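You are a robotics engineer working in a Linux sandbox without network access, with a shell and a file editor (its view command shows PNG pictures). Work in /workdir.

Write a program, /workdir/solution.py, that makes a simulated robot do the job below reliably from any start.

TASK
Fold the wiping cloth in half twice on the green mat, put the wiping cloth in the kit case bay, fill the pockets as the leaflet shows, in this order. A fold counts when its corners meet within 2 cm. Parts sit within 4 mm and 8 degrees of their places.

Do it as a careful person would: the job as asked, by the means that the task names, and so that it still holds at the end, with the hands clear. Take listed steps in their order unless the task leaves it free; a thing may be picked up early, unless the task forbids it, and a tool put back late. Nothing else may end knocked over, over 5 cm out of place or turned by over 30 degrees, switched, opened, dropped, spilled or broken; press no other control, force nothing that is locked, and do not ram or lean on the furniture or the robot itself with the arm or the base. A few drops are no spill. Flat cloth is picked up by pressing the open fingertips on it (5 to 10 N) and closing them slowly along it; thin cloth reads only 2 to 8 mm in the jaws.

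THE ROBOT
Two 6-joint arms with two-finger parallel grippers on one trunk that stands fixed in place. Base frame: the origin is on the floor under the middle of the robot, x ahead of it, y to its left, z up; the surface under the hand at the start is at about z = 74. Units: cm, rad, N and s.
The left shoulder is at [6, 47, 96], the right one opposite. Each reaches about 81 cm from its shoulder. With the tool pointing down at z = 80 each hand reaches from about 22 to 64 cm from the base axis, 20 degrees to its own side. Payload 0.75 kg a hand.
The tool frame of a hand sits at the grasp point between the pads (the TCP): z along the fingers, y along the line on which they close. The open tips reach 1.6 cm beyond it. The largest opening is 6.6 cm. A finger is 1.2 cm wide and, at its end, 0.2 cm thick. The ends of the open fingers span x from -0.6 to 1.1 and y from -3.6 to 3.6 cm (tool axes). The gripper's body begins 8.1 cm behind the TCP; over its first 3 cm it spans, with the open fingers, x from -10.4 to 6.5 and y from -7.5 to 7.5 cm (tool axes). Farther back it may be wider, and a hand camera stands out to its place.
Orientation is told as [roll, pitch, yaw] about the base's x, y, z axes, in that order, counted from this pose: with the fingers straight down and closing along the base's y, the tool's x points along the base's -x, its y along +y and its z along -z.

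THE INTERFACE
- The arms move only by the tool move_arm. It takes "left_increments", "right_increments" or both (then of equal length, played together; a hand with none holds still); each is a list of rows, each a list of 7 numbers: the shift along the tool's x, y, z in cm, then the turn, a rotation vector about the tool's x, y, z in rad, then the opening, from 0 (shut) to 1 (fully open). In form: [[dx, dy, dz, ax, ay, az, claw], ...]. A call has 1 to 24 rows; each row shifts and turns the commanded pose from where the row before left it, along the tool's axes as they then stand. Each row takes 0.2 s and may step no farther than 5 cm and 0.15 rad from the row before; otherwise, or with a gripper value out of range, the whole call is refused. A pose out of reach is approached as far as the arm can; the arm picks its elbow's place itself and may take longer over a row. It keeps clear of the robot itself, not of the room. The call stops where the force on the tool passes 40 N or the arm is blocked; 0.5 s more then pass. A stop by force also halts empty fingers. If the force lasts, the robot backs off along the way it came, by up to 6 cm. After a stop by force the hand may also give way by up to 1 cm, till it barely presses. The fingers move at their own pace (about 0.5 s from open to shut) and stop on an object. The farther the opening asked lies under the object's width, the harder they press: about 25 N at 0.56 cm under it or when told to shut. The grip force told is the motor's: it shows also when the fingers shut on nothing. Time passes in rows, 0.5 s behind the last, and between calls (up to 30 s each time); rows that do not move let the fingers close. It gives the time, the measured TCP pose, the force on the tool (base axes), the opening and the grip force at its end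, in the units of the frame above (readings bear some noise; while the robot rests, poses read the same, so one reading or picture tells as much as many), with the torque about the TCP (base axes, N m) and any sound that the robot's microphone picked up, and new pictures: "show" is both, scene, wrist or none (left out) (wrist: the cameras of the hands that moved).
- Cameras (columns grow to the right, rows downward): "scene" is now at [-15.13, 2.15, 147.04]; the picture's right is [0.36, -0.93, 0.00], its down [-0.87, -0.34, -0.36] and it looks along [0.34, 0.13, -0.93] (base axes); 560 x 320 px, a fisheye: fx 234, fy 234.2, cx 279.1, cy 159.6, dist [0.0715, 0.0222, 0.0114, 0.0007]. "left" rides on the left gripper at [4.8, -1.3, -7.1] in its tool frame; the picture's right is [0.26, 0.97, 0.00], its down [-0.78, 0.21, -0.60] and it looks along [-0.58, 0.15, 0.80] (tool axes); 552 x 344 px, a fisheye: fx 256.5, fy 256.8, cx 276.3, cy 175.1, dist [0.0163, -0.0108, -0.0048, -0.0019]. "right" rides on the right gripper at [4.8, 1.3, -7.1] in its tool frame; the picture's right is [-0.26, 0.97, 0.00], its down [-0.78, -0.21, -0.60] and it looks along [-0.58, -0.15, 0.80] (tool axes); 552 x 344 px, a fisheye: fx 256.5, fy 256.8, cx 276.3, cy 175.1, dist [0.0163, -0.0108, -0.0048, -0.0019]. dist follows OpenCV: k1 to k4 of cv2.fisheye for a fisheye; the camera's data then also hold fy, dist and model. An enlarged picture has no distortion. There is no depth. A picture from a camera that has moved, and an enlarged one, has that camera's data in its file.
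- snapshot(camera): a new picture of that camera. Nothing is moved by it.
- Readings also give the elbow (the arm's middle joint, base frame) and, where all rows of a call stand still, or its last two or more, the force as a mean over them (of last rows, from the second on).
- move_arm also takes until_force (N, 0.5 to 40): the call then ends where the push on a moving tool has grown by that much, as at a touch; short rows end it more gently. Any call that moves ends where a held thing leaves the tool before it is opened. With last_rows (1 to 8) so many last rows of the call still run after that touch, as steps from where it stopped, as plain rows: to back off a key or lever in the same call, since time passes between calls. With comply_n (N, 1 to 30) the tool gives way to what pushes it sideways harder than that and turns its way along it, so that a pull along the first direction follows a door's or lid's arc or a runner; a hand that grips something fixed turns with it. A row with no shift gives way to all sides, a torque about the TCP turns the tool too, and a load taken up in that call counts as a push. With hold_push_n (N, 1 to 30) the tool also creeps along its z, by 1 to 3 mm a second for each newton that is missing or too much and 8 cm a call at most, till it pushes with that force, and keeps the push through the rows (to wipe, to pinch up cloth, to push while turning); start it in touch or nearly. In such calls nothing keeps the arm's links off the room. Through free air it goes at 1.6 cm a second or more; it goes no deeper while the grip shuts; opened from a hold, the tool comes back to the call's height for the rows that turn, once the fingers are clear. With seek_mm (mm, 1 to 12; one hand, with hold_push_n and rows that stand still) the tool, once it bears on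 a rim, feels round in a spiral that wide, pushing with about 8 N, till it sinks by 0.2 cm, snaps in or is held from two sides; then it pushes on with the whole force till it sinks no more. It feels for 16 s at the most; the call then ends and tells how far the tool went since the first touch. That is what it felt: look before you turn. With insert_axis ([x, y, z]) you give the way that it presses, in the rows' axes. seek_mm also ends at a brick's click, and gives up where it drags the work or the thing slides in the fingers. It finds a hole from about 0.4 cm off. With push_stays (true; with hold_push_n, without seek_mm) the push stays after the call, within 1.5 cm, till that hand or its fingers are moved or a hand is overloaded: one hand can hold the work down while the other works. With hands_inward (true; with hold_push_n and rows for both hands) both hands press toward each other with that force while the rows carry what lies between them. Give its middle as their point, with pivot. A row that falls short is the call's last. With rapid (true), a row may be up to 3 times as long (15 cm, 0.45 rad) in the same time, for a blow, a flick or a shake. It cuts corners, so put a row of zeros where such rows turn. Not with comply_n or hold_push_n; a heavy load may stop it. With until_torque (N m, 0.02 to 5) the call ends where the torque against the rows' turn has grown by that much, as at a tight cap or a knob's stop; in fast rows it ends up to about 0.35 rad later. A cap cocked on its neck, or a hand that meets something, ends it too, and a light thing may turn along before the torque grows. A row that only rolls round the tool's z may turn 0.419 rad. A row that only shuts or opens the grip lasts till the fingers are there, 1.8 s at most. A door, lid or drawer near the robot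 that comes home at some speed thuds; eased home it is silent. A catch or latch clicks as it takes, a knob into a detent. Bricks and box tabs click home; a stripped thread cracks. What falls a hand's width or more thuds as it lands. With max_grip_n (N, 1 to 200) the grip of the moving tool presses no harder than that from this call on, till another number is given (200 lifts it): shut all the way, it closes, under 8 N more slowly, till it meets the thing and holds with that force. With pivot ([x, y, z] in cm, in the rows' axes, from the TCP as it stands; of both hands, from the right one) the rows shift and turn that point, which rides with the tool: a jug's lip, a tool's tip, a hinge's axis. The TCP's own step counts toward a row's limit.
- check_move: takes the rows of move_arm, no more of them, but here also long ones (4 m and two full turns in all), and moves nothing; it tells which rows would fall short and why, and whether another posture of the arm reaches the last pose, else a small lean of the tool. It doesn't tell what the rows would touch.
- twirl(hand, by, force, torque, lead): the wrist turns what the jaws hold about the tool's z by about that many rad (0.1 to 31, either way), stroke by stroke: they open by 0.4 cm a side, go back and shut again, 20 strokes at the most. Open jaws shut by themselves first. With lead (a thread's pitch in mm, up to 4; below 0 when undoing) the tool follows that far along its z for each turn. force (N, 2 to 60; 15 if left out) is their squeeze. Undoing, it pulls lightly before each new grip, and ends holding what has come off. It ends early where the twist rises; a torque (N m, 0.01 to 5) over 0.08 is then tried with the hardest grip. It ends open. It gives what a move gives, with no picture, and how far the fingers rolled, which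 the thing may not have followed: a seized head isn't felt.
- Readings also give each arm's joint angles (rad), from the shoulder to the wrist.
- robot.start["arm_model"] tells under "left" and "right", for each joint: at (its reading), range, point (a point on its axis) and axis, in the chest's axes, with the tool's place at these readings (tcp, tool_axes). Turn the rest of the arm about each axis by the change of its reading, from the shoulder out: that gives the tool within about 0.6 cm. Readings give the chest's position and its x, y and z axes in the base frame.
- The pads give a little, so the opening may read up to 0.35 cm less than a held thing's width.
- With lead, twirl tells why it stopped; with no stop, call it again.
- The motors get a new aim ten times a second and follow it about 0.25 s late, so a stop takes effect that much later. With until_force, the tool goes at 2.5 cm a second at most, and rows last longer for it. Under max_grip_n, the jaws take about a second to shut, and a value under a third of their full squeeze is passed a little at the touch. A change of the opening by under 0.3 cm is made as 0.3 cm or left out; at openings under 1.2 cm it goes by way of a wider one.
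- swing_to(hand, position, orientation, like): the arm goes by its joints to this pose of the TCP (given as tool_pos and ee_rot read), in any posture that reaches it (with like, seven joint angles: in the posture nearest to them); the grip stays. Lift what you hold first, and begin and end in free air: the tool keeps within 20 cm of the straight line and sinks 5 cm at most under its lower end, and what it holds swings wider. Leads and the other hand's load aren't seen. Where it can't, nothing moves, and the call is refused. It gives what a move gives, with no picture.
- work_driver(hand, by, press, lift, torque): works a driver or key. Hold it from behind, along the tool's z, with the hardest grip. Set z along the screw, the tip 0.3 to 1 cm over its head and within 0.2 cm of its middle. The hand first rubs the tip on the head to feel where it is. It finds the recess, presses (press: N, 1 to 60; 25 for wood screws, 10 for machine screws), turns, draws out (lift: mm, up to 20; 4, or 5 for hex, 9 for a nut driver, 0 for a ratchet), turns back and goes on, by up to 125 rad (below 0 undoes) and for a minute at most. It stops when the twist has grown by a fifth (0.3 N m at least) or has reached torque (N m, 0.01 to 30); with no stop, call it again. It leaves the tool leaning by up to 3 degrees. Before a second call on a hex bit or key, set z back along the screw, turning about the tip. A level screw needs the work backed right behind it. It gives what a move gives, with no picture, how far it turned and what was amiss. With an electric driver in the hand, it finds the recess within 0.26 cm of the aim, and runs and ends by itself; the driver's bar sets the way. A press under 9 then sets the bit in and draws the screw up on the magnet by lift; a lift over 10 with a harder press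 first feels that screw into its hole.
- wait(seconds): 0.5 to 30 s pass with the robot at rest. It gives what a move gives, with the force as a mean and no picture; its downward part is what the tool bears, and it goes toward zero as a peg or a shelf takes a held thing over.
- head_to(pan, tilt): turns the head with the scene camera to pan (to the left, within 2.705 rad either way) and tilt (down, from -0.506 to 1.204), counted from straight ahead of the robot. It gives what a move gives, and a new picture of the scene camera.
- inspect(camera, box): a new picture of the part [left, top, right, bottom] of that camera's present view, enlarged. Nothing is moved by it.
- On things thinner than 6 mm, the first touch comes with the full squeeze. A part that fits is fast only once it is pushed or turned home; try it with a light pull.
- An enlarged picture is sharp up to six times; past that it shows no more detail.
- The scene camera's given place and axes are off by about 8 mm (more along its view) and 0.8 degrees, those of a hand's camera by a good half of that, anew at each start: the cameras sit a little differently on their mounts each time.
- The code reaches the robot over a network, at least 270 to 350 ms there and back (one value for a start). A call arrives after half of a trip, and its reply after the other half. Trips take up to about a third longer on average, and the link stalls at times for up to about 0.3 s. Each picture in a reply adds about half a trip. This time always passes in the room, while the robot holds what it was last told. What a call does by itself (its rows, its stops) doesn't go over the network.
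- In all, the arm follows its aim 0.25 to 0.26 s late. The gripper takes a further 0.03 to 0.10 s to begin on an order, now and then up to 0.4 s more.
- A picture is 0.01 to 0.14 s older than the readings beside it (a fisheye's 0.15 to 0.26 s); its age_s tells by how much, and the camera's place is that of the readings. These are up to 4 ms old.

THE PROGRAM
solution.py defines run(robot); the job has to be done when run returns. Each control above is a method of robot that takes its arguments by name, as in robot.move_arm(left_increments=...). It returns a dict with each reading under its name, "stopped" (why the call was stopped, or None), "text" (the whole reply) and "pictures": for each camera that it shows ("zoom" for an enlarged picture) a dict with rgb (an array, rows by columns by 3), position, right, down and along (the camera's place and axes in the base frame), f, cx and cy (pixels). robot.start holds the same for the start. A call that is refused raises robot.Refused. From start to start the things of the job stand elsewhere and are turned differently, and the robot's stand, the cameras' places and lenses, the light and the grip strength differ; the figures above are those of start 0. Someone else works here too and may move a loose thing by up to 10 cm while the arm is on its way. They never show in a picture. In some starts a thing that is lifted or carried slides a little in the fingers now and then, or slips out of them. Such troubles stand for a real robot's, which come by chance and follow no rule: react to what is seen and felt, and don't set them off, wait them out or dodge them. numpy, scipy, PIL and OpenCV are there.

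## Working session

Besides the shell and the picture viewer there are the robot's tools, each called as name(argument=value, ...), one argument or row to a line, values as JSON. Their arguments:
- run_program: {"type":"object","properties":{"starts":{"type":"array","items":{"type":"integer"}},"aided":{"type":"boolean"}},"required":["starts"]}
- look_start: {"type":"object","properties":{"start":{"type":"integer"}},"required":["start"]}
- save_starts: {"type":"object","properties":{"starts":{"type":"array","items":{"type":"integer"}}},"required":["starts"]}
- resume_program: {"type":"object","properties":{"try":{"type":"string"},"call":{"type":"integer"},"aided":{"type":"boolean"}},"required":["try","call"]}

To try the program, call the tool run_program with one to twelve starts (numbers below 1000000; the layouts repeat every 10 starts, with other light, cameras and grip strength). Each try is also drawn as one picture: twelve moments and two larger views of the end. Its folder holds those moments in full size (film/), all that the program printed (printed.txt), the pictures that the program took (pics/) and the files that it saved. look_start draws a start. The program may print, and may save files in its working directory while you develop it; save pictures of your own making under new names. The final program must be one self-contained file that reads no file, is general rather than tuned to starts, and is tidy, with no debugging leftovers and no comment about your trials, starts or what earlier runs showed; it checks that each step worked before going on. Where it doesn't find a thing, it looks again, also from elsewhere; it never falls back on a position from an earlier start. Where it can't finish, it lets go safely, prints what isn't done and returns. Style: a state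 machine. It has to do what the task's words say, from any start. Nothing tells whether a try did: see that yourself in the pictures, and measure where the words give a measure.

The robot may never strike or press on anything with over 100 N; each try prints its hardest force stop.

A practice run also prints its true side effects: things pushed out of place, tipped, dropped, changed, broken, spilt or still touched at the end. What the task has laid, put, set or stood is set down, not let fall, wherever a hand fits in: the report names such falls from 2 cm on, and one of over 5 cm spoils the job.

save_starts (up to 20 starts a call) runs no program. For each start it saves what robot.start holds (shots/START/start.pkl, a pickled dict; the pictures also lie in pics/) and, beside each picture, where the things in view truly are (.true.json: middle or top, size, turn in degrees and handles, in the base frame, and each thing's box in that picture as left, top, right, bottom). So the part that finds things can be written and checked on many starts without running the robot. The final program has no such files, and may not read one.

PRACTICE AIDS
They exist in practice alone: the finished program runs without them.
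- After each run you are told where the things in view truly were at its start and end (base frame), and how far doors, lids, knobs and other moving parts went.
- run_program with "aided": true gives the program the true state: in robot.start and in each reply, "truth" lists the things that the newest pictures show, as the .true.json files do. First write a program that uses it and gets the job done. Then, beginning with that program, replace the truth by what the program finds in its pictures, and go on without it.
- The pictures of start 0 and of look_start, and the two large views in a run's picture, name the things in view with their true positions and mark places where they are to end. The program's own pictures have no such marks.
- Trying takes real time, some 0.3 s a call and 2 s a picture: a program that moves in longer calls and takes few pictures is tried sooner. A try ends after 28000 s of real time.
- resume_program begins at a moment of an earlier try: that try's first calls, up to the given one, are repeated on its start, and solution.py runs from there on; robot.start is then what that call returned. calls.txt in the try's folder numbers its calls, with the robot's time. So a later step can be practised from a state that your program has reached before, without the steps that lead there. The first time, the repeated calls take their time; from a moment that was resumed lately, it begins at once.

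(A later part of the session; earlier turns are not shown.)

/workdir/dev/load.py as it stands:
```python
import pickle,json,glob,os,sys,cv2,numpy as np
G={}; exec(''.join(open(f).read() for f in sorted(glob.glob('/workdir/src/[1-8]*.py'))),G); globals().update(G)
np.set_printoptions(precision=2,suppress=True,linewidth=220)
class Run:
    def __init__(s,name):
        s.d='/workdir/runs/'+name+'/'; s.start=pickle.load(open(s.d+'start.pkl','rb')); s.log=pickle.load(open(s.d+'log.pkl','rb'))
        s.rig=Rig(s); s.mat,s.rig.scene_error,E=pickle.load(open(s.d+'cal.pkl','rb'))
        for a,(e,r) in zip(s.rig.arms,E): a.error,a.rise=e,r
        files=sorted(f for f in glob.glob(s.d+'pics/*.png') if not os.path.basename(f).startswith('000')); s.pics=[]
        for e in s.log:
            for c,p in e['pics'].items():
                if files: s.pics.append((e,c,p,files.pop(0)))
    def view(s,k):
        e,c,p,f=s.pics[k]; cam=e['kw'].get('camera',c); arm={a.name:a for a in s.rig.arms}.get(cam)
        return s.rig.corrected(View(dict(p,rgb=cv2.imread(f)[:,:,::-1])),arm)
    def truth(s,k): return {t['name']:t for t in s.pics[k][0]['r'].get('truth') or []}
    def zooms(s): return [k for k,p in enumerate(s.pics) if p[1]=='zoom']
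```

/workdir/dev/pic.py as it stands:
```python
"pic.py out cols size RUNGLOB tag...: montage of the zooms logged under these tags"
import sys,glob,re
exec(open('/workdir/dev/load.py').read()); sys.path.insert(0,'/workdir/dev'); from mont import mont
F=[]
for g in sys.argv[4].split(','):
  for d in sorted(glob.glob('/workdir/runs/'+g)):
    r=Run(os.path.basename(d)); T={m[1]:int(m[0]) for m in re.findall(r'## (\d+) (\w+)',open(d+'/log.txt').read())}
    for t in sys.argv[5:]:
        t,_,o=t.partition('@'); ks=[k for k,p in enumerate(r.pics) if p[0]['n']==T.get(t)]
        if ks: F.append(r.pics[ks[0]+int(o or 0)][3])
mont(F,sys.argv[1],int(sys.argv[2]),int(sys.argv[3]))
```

```bash
cd /workdir && cat src/40_cloth.py && cat dev/f1.py
```

```text
# ---------------------------------------------------------------- seeing the cloth

class Cloth:
    """The cloth's outline as the scene camera shows it."""

    STEP = 0.15

    def __init__(self, rig, centre, span=50.0, height=0.2):
        self.view = rig.zoom(rectangle(at(centre, TABLE), 0, span, span))
        grid = level_grid(at(centre, TABLE + height), 0, span, span, self.STEP)
        mask = sample(yellow_mask(self.view).astype(np.float32), self.view.project(grid)) > 0.5
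        self.points = grid[largest(ndimage.binary_opening(mask, iterations=2))] * [1, 1, 0]
        self.area = len(self.points) * self.STEP ** 2
        if self.area < 30:
            raise Trouble("the cloth is not in view")
        middle, sides, angle = cv2.minAreaRect(self.points[:, :2].astype(np.float32))
        self.centre = at(middle, 0)
        self.length, self.width = max(sides), min(sides)
        self.yaw = np.radians(angle) + (np.pi / 2 if sides[1] > sides[0] else 0)

    def axis(self, direction):
        """The direction along the cloth's sides that is nearest to this one."""
        return toward(heading(direction) + wrap(self.yaw - heading(direction), np.pi / 2))

    def corner(self, direction):
        return self.points[np.argmax(self.points @ direction)]

    def edge(self, point, direction):
        """Where the line through this point leaves the cloth in this direction."""
        offsets = self.points - point
        return point + direction * (offsets[abs(offsets @ left_of(direction)) < 0.6] @ direction).max()


# ---------------------------------------------------------------- handling cloth

def park(rig, arms=None):
    rig.move({arm: [arm.upright([34, 33 * arm.side, 98], -0.9 * arm.side)] for arm in arms or rig.arms})


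def withdraw(rig, arms):
    """Takes the hands up and outward, then out of the scene camera's way."""
    rig.move({arm: [arm.reaching(at(arm.tip + [1, 4 * arm.side, 0], 90), arm.pose.R)] for arm in arms})
    park(rig, arms)


def press_on(rig, goals, opening, force):
    """Lowers the fingertips onto the cloth and presses them on it."""
    for height, step in ((6, 3.0), (2.2, 2.0), (1.2, 0.5), (0.4, 0.4)):
        rig.move({arm: [raised(goal, height)] for arm, goal in goals.items()}, step, still=1, opening=opening)
    rig.grip(goals, [opening] * 8, hold_push_n=force)


def closing_gaps(opening, last=0.0):
    return [*np.linspace(opening, 1.3, int((opening - 1.3) / 0.45) + 1), last, last, last]


def pinch(rig, plans, force):
    """Presses the open fingers on the cloth and closes them along it, by each arm's (pose, opening) steps."""
    opening = next(iter(plans.values()))[0][1]
    press_on(rig, {arm: plan[0][0] for arm, plan in plans.items()}, opening, force)
    for _ in range(4):
        if rig.follow(plans, hold_push_n=force):
            break
        plans = {arm: plan[min(sum(gap > arm.gap for _, gap in plan[1:]), len(plan) - 3):]
                 for arm, plan in plans.items()}


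def edge_pinch_plan(edge, inward, R, opening, thickness, most, margin=0.9, last=0.0):
    """Steps in which one finger stays on the cloth while the other sweeps its edge in along the mat."""
    pinned = at(edge, TABLE) + inward * (opening - margin)
    plan = []
    for gap in closing_gaps(opening, last):
        angle = min(np.arcsin(min(thickness / max(gap, 1.3), 1)), most)
        height = (max(gap, 0.5) / 2 + 0.2) * np.sin(angle) + 0.5 * abs(R[2, 0])
        plan.append((tipped(pinned - inward * gap / 2 * np.cos(angle) + UP * height, tilt(inward, angle) @ R), gap))
    return plan


def across(arm, tips, closing, least=0.0, facing=1):
    """The tool's turn with a level closing line, leaned inward about that line as far as the reach needs."""
    inward = left_of(closing) * -np.sign(left_of(closing)[1]) * arm.side
    R = rz(heading(inward * facing)) @ TOOL_DOWN
    return tilt(inward, arm.lean_for([tip + UP * height for tip in tips for height in (0, 5)], R, inward, least)) @ R


def let_go(rig, shifts, openings):
    """Opens the fingers step by step, each hand shifting by half of its opening along its direction."""
    rig.play({arm: [(direction * step / 2, STILL, opening) for step, opening in zip(np.diff([0, *openings]), openings)]
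              for arm, direction in shifts.items()})


def slide(rig, holds, centre, goal, angle, thickness, stretch=0.04):
    """Slides the cloth under a shut fingertip of each hand, turning it about its centre."""
    steps = np.linspace(0, 1, int(max(abs(angle) * 12, norm((goal - centre)[:2])) / 1.2) + 3)
    plans = {}
    for arm, hold in holds.items():
        tips = [at(centre + (goal - centre) * t + rz(angle * t) @ (hold - centre) * (1 + stretch * min(1, 4 * t)),
                   TABLE + thickness) for t in steps]
        out = toward(arm.bearing(tips[-1]))
        turns = [rz(arm.bearing(tips[-1]) + angle * (t - 1) * OPT['spin'] - 0.8) @ TOOL_DOWN for t in steps]
        lean = arm.lean_for(tips, turns[-1], out)
        plans[arm] = [(tipped(tip, tilt(out, max(lean * t, arm.lean_for([tip], R, out))) @ R), 0.0) for t, tip, R in zip(steps, tips, turns)]
        plans[arm] += plans[arm][-1:]
    press_on(rig, {arm: plan[0][0] for arm, plan in plans.items()}, 0.0, 4)
    rig.follow(plans, hold_push_n=4)
    rig.move({arm: [raised(arm.pose, 10)] for arm in holds}, step=2)
    withdraw(rig, holds)


def fold_by_hanging(rig, cloth, goal, insets, opening, force, side=0.0, lead=0.4, shift=0.0, skew=0.0, tag='1'):
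    """Lifts the cloth by the middle of its sides, so that its halves hang together, and lays it down so."""
    ahead = cloth.axis(AHEAD)
    corners = np.array([cloth.corner(ahead * a + left_of(ahead) * b) for a, b in ((1, 1), (1, -1), (-1, -1), (-1, 1))])
    centre, half = corners.mean(0), norm(corners[:2] - corners[:1:-1]).mean() / 2
    ahead = unit((corners[0] + corners[1] - corners[2] - corners[3]))
    ahead = rz(skew) @ ahead
    centre = centre + ahead * shift
    left = left_of(ahead)
    offsets = {arm: cloth.edge(centre, left * arm.side) - centre - left * arm.side * inset for arm, inset in zip(rig.arms, insets)}
    turns = {arm: across(arm, [at(centre + offsets[arm], TABLE)], ahead, side, -1 if side else 1) for arm in rig.arms}
    if side:
        rig.move({arm: [arm.upright([36, 28 * arm.side, 98], 0.3 * arm.side)] for arm in rig.arms}, opening=opening)
        rig.move({arm: [arm.reaching(at(centre + offsets[arm] + left * arm.side * 5, 88), turns[arm])] for arm in rig.arms})
    pinch(rig, {arm: [(tipped(at(centre + offsets[arm], TABLE + 0.15 + 0.5 * side), turns[arm]), gap) for gap in closing_gaps(opening)]
                for arm in rig.arms}, force)
    note('tips', *[rz(-heading(ahead)) @ (arm.tip - centre - offsets[arm]) for arm in rig.arms], 'half', half)
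    if side: look(rig, 'pinched' + tag, centre, 40)

    def go(*stations, **options):
        rig.move({arm: [arm.reaching(at(point + rz(-heading(ahead) * turned) @ offsets[arm] * 0.99, TABLE + height),
                                     tilt(AHEAD, lean * lead / 0.4) @ rz(-heading(ahead) * turned) @ turns[arm])
                        for point, height, turned, lean in stations] for arm in rig.arms}, **options)

    go((centre, 7, 0, 0), step=1.5, still=1)
    state(rig, 'LIFT')
    if side: look(rig, 'lift' + tag, centre, 36)
    if min(arm.gap for arm in rig.arms) < 0.1:
        return False
    drop = 14.7
    end = goal - AHEAD * 6.3
    begin = end + AHEAD * (drop + 3)
    go((centre, drop + 4, 0, 0), step=2)
    go(*[(centre + (begin - centre) * t, drop + 4, t, 0) for t in (0.25, 0.5, 0.75, 1)], step=2, still=3)
    if side: look(rig, 'hang' + tag, begin + AHEAD * 8, 40)
    go((begin, drop + 0.9, 1, 0), (end + AHEAD * (drop - 2), drop - 2.4, 1, 0.08), (end + AHEAD * drop / 2, drop / 2, 1, 0.28),
       (end + AHEAD * 2, 2.6, 1, 0.4), (end, 1.1 + side, 1, 0.4), step=1.2, still=1)
    if side: look(rig, 'laid' + tag, goal, 30)
    let_go(rig, {arm: -AHEAD for arm in rig.arms}, (1.5, 2.6, 2.6))
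    go((end - AHEAD * 3.2, 2.6, 1, 0.4), (end - AHEAD * 4.2, 10, 1, 0.4), step=1.2)
    withdraw(rig, rig.arms)
    return True


def twist(rig, centre, goal, angle):
    """Turns and shifts the folded cloth under the right hand's open fingertips."""
    arm = rig.right
    steps = np.linspace(0, 1, int(max(abs(angle) / 0.1, norm((goal - centre)[:2]))) + 3)
    plan = []
    for t in [*steps, 1]:
        tip = at(centre + (goal - centre) * t, TABLE + 0.7)
        R = rz(arm.bearing(goal) + angle * (t - 0.6)) @ TOOL_DOWN
        out = unit(at(R[:, 0], 0)) * np.sign(R[:, 0] @ (tip - arm.shoulder))
        plan.append((tipped(tip, tilt(out, arm.lean_for([tip], R, out)) @ R), FULL_GAP))
    press_on(rig, {arm: plan[0][0]}, FULL_GAP, 5)
    rig.follow({arm: plan}, hold_push_n=5)
    rig.move({arm: [raised(arm.pose, 10)]}, step=2)
    withdraw(rig, [arm])


def shovel(rig, edge, out):
    """Slips a finger of the right hand under the cloth's edge, while the left hand holds the cloth down, and shuts."""
    arm, lean, opening = rig.right, OPT['ramp'], 4.0
    spot = at(edge - out * OPT['pin'], TABLE + 0.7)
    pin = tipped(spot, across(rig.left, [spot], left_of(out), 0.6, -1))
    R = tilt(-out, lean) @ rz(heading(left_of(out))) @ TOOL_DOWN
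    lower = out * np.cos(lean) - UP * np.sin(lean)

    def pose(depth, height, gap=opening, aside=0.0):
        return tipped(at(edge - out * depth + left_of(out) * aside, TABLE + height) - lower * (gap / 2 + 0.2), R)

    rig.move({rig.left: [rig.left.upright([36, 28, 98], 0.3), raised(pin, 12)]}, opening=0)
    press_on(rig, {rig.left: pin}, 0.0, 5)
    rig.grip([rig.left], [0.0] * 2, hold_push_n=5, push_stays=True)
    rig.move({arm: [arm.reaching(at(edge + out * 10, 88), tilt(-out, 0.65) @ rz(heading(left_of(out))) @ TOOL_DOWN), pose(-1.5, 7)]}, opening=opening)
    for height, step in ((2.2, 2.0), (1.2, 0.5), (0.3, 0.4)):
        rig.move({arm: [pose(-1.5, height)]}, step, still=1)
    down = dict(hold_push_n=3, insert_axis=[float(v) for v in R.T @ -UP])
    rig.grip([arm], [opening] * 6, **down)
    low = lambda: rz(-heading(-out)) @ (arm.tip + lower * (arm.gap / 2 + 0.2) - edge)
    note('down', low()); look(rig, 'down3', edge, 20)
    depths = np.linspace(-1.5, OPT['under'], 13)
    rig.follow({arm: [(pose(depth, 0, aside=OPT['saw'] * np.sin(k * np.pi / 3)), opening) for k, depth in enumerate(depths)] + [(pose(depths[-1], 0), opening)]}, **down)
    note('under', low()); look(rig, 'under3', edge, 20); rig.snapshot(arm)
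    depth = low()[0]
    rig.follow({arm: [(pose(depth, 0.55 * (opening - gap) / 2, gap), gap) for gap in closing_gaps(opening)]})
    note('shut', low(), arm.gap); look(rig, 'shut3', edge, 20)
    rig.move({rig.left: [raised(rig.left.pose, 9)]}, step=2)
    withdraw(rig, [rig.left])


def draw_into_bay(rig, cloth, bay, entry, half):
    """Takes the folded cloth by its spine and draws it over the case's rim, so that it never hangs."""
    arm = rig.right
    out = cloth.axis(entry)
    edge = cloth.edge(cloth.centre, out)
    R = rz(heading(left_of(out))) @ TOOL_DOWN
    shovel(rig, edge, out)
    hold = at(arm.tip, 0)
    depth = 1.5
    line = at(bay, 0)
    rim, end = line - entry * half, line + entry * (min(half - 1.4, 9.0) - depth)
    angle = wrap(heading(entry) - heading(out))

    def pose(point, height, turned=1, lead=0.7):
        return arm.reaching(at(point, TABLE + height), rz(angle * turned) @ tilt(out, -lead) @ R)

    high = 6.8
    rig.move({arm: [pose(hold + out * 1.5, 5, 0, 0.8)]}, step=1, still=1)
    state(rig, 'LIFT', [arm]); look(rig, 'lift3', hold - out * 4, 30)
    lead = 0.35
    rig.move({arm: [pose(rim - entry * 8, high), pose(rim - entry * 4, high)]}, step=1.2, still=1)
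    rig.settle({arm: pose(rim - entry * 4, high)}, 0.5)
    rig.move({arm: [pose(rim + entry * 2, high), pose(rim + entry * 7, high - 1)]}, step=1.2, still=1); look(rig, 'half3', rim, 36)
    rig.move({arm: [pose(end - entry * 3, 4.3, 1, lead), pose(end, 3.0, 1, lead)]}, step=1.2, still=1); look(rig, 'in3', bay, 36)
    rig.move({arm: [pose(end, 1.6, 1, lead)]}, step=1, still=1)
    let_go(rig, {arm: entry}, (1.8, 2.8, 2.8))
    rig.move({arm: [pose(end + entry * 1.8, 6, 1, lead), pose(end + entry * 1.8, 14, 1, lead)]}, step=1.2)
    rig.move({arm: [arm.upright([25, -55, 102], 0)]})
def main(robot):
    rig=Rig(robot); mat=survey(rig); v=NO//10%100%12; Y=[7,2,2,3,3,2,3,4.5,2,2][NO%10]
    if v<8: F=dict(op2=[4.6,6.4][v%2],force2=[8,16][v//2%2],insets=(2.0,[2.3,3.2][v//4]),shift1=0)
    else: F=dict(op2=[4.6,6.0][v%2],force2=7,insets=(2.0,[1.2,1.6][v//2%2]),shift1=.8)
    T=dict(pin=[4.5,6][v%2],under=[2.3,3.2][v//2%2],saw=[0,.7][v//3%2],ramp=.92)
    S=dict(spin=1,arm=[11,13][v//2%2],leadin=[0,3,5][v%3],skew1=[-.015,0,.015][v//4])
    var=dict(F,**S,**T); OPT.update(var); note('VAR',var)
    c=first(rig,mat,Y); c=c and second(rig,c,mat)
    if c: third(rig,c)
```

```bash
cd /workdir && cat dev/base.py && python3 dev/pic.py view/a.png 6 300 '032_*7[4-7]*,032_*799*,032_*811*' turned pinched2 lift2 hang2 laid2 fold2
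```

```text
OPT={}
def survey(rig):
    rig.move({a:[a.upright([30,45*a.side,106],0)] for a in rig.arms})
    rig.aim_head(0,0.8)
    sc=rig.zoom(rectangle(np.array([46,4,74.]),0,56,62)); mat=find_mat(sc); V=[]
    for dx,dy,z,yaw,lean in ((-14,16,100,0,0),(-16,16,89,0,0),(-6,16,92,.7,.55),(0,17,92,2.6,0),(0,26,97,2.0,0),(-14,17,89,1.5,0)):
        rig.move({a:[a.upright(at(mat,z)+[dx,dy*a.side,0],-yaw*a.side,lean)] for a in rig.arms},still=3)
        V+=[(a,rig.snapshot(a)) for a in rig.arms]
    mat,ag=calibrate_arms(rig,mat,V); ag2=calibrate_scene(rig,mat,sc)
    note('mat',mat*[1,1,57.3],ag,ag2,'rise',rig.left.rise,'dq',*[np.degrees(a.error[6:]) for a in rig.arms])
    pickle.dump((mat,rig.scene_error,[(a.error,a.rise) for a in rig.arms]),open('cal.pkl','wb'))
    return mat
def spread(C):
    D=norm(C[:,None]-C[None]); E=norm((C[:,None]-C[None])[...,:2])
    return 'pairs %s diag %s xy %.1f'%(np.array([D[0,3],D[1,2],D[0,1],D[2,3]]).round(1),np.array([D[0,2],D[1,3]]).round(1),E.max())
def tell(rig,tag):
    t=TRUTH['wiping cloth']; C=np.array(t['own_corners'])
    note('##',len(rig.robot.log),tag,t['own_corners'],t['lies_open'],t['top_z'],spread(C)); return C
def look(rig,tag,c,w=40):
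    rig.zoom(rectangle(at(c,75),0,w,w)); return tell(rig,tag)
def rel(C,yaw=0): return ((C-at(C.mean(0),74))@rz(yaw)).round(1).tolist()
def true_bay():
    B=np.array(TRUTH['kit case bay']['top']); k=(B-TRUTH['kit case']['centre'])*[1,1,0]; ax=unit(left_of(k))
    to=min([ax,-ax,unit(k),-unit(k)],key=lambda x:abs(wrap(heading(x)+1.571))); return B,to,12.2 if abs(to@ax)>.5 else 9.7
def first(rig,mat,Y):
    park(rig); c=Cloth(rig,mat,54); tell(rig,'start'); note('seen',c.centre,c.length,c.width,c.area)
    goal=np.array([42.,Y,0])
    if not fold_by_hanging(rig,c,goal,(2.3,2.3),4.8,6,shift=OPT['shift1'],skew=OPT['skew1']): return
    c=Cloth(rig,goal,44); C=tell(rig,'fold1'); note('MISS1',(C[3]-C[0])[:2].round(1),(C[2]-C[1])[:2].round(1))
    y=c.axis(LEFT); x=-left_of(y); goal=np.array([42.5,Y-1,0])
    slide(rig,{a:c.centre+y*a.side*OPT['arm']+x*a.side*OPT['leadin'] for a in rig.arms},c.centre,goal,-heading(y)-.1,.3)
    c=Cloth(rig,goal,44); C=tell(rig,'turned'); note('MISS1',(C[3]-C[0])[:2].round(1),(C[2]-C[1])[:2].round(1),'len',norm(C[0]-C[1]).round(1),norm(C[2]-C[3]).round(1),heading(c.axis(AHEAD)).round(2))
    return c
def second(rig,c,mat):
    p=np.array([42,c.centre[1],0])
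    if not fold_by_hanging(rig,c,p,OPT['insets'],OPT['op2'],OPT['force2'],side=.17,lead=.25,tag='2'): return
    c=Cloth(rig,p,32,.4); C=tell(rig,'fold2'); note('MISS2',rel(C),spread(C)); return c
def third(rig,c):
    B,to,half=true_bay(); goal=at(B-to*(half+22.5),0); goal[0]=min(goal[0],45)
    twist(rig,c.centre,goal,wrap(heading(to)-heading(c.axis(-AHEAD))))
    c=Cloth(rig,goal,32,.4); C=tell(rig,'twisted'); note('MISST',rel(C,heading(-to)),spread(C),wrap(heading(to)-heading(c.axis(to))).round(2))
    draw_into_bay(rig,c,B,to,half); C=look(rig,'bay',B,36); note('MISS3',rel(C,heading(-to)),spread(C),TRUTH['wiping cloth']['lies_open'],'case',(true_bay()[0]-B).round(1))
```

View /workdir/view/a.png

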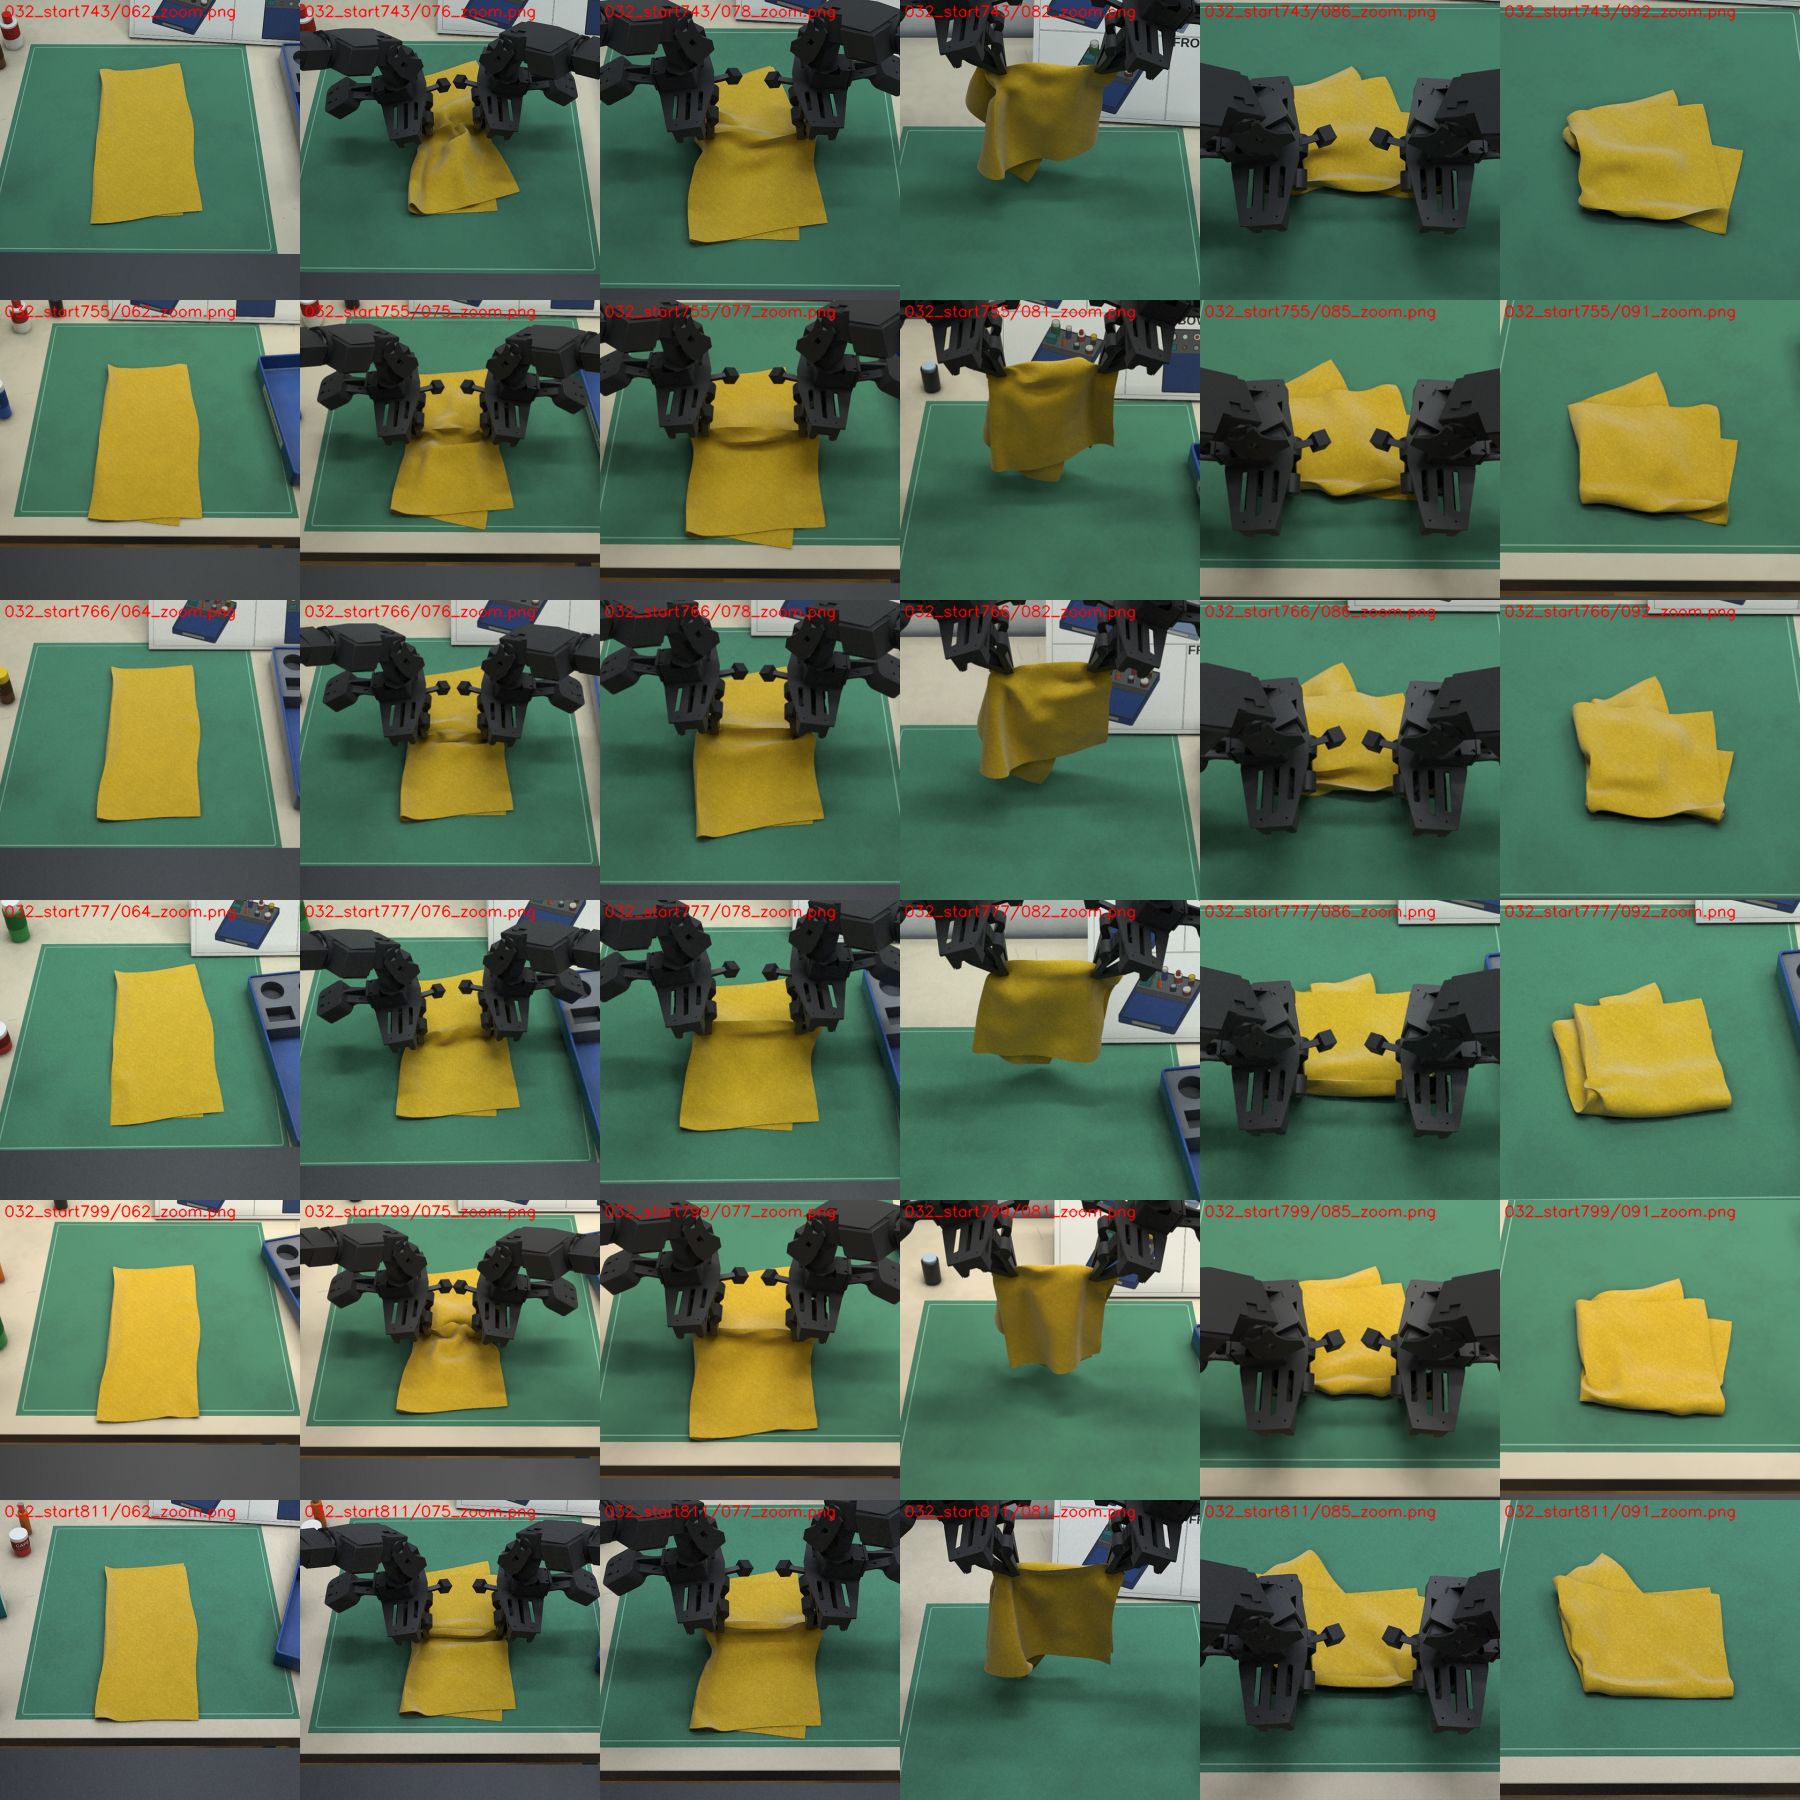

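```bash
cd /workdir && python3 dev/pic.py view/a.png 6 300 '032_*7[4-7]*,032_*799*,032_*811*' twisted down3 under3 shut3 lift3 bay; grep -hE "MISS1|down |under |shut " runs/032_*/log.txt | grep -v '##' | cut -c1-120 | head -80
```

```text
MISS1 [-0.3  0.9] [3.3 1. ]
MISS1 [0.9 0.1] [ 0.8 -3.1] len 31.3 31.5 0.04
down [-1.5   0.4  75.21]
under [ 1.42  0.2  74.56]
shut [ 2.36  0.49 75.27] 0.23
MISS1 [0.1 1. ] [3.7 1.3]
MISS1 [ 1.2 -0.3] [ 1.3 -3.6] len 32.2 32.0 -0.04
down [-1.26 -0.27 75.19]
under [ 2.98 -0.21 75.17]
shut [ 3.56 -0.23 76.2 ] 0.0
MISS1 [ 0.  -0.7] [ 0.5 -0.4]
MISS1 [-0.7  0. ] [-0.6 -0.4] len 31.6 31.5 -0.02
down [-1.08 -0.03 75.18]
under [ 1.96 -0.28 75.07]
shut [ 2.53  0.12 76.05] 0.2
MISS1 [-0.1  0.7] [3.4 0.9]
MISS1 [0.8 0.1] [ 0.9 -3.3] len 31.7 31.8 0.05
down [-1.1   0.04 75.56]
under [ 2.3   0.14 74.24]
shut [ 2.36  0.08 74.86] 0.44
MISS1 [-0.2 -0.5] [ 0.1 -0.4]
MISS1 [-0.5  0.2] [-0.5 -0.1] len 32.1 32.1 0.0
MISS1 [ 0.  -0.6] [ 0.2 -0.3]
MISS1 [-0.6  0. ] [-0.6 -0.2] len 31.3 31.3 -0.03
down [-1.37 -0.29 74.48]
under [ 2.55 -0.01 74.47]
shut [ 2.89 -0.12 75.22] 0.42
MISS1 [-0.9 -2.3] [-3.  -2.2]
MISS1 [-2.1  1.1] [-2.2  3.1] len 31.4 31.7 -0.05
MISS1 [ 0.1 -1.3] [ 0.5 -0.7]
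MISS1 [-1.  -0.2] [-0.9 -0.2] len 32.2 32.1 0.01
down [-1.14 -0.08 75.17]
under [ 2.25 -0.18 75.28]
shut [ 2.7  -0.24 76.44] 0.0
MISS1 [-3.5  1.1] [0.2 1.2]
MISS1 [0.8 3.3] [0.8 0.1] len 31.7 31.7 0.0
down [-1.02 -1.12 77.13]
under [ 2.05 -1.85 76.26]
shut [ 3.67 -1.54 77.82] 0.0
MISS1 [-0.1 -0.6] [ 0.1 -0.5]
MISS1 [-0.6  0.1] [-0.7 -0.1] len 31.3 31.4 -0.02
down [-1.16  0.52 75.68]
under [ 2.81 -0.04 74.6 ]
shut [ 3.07  0.1  75.11] 0.34
```

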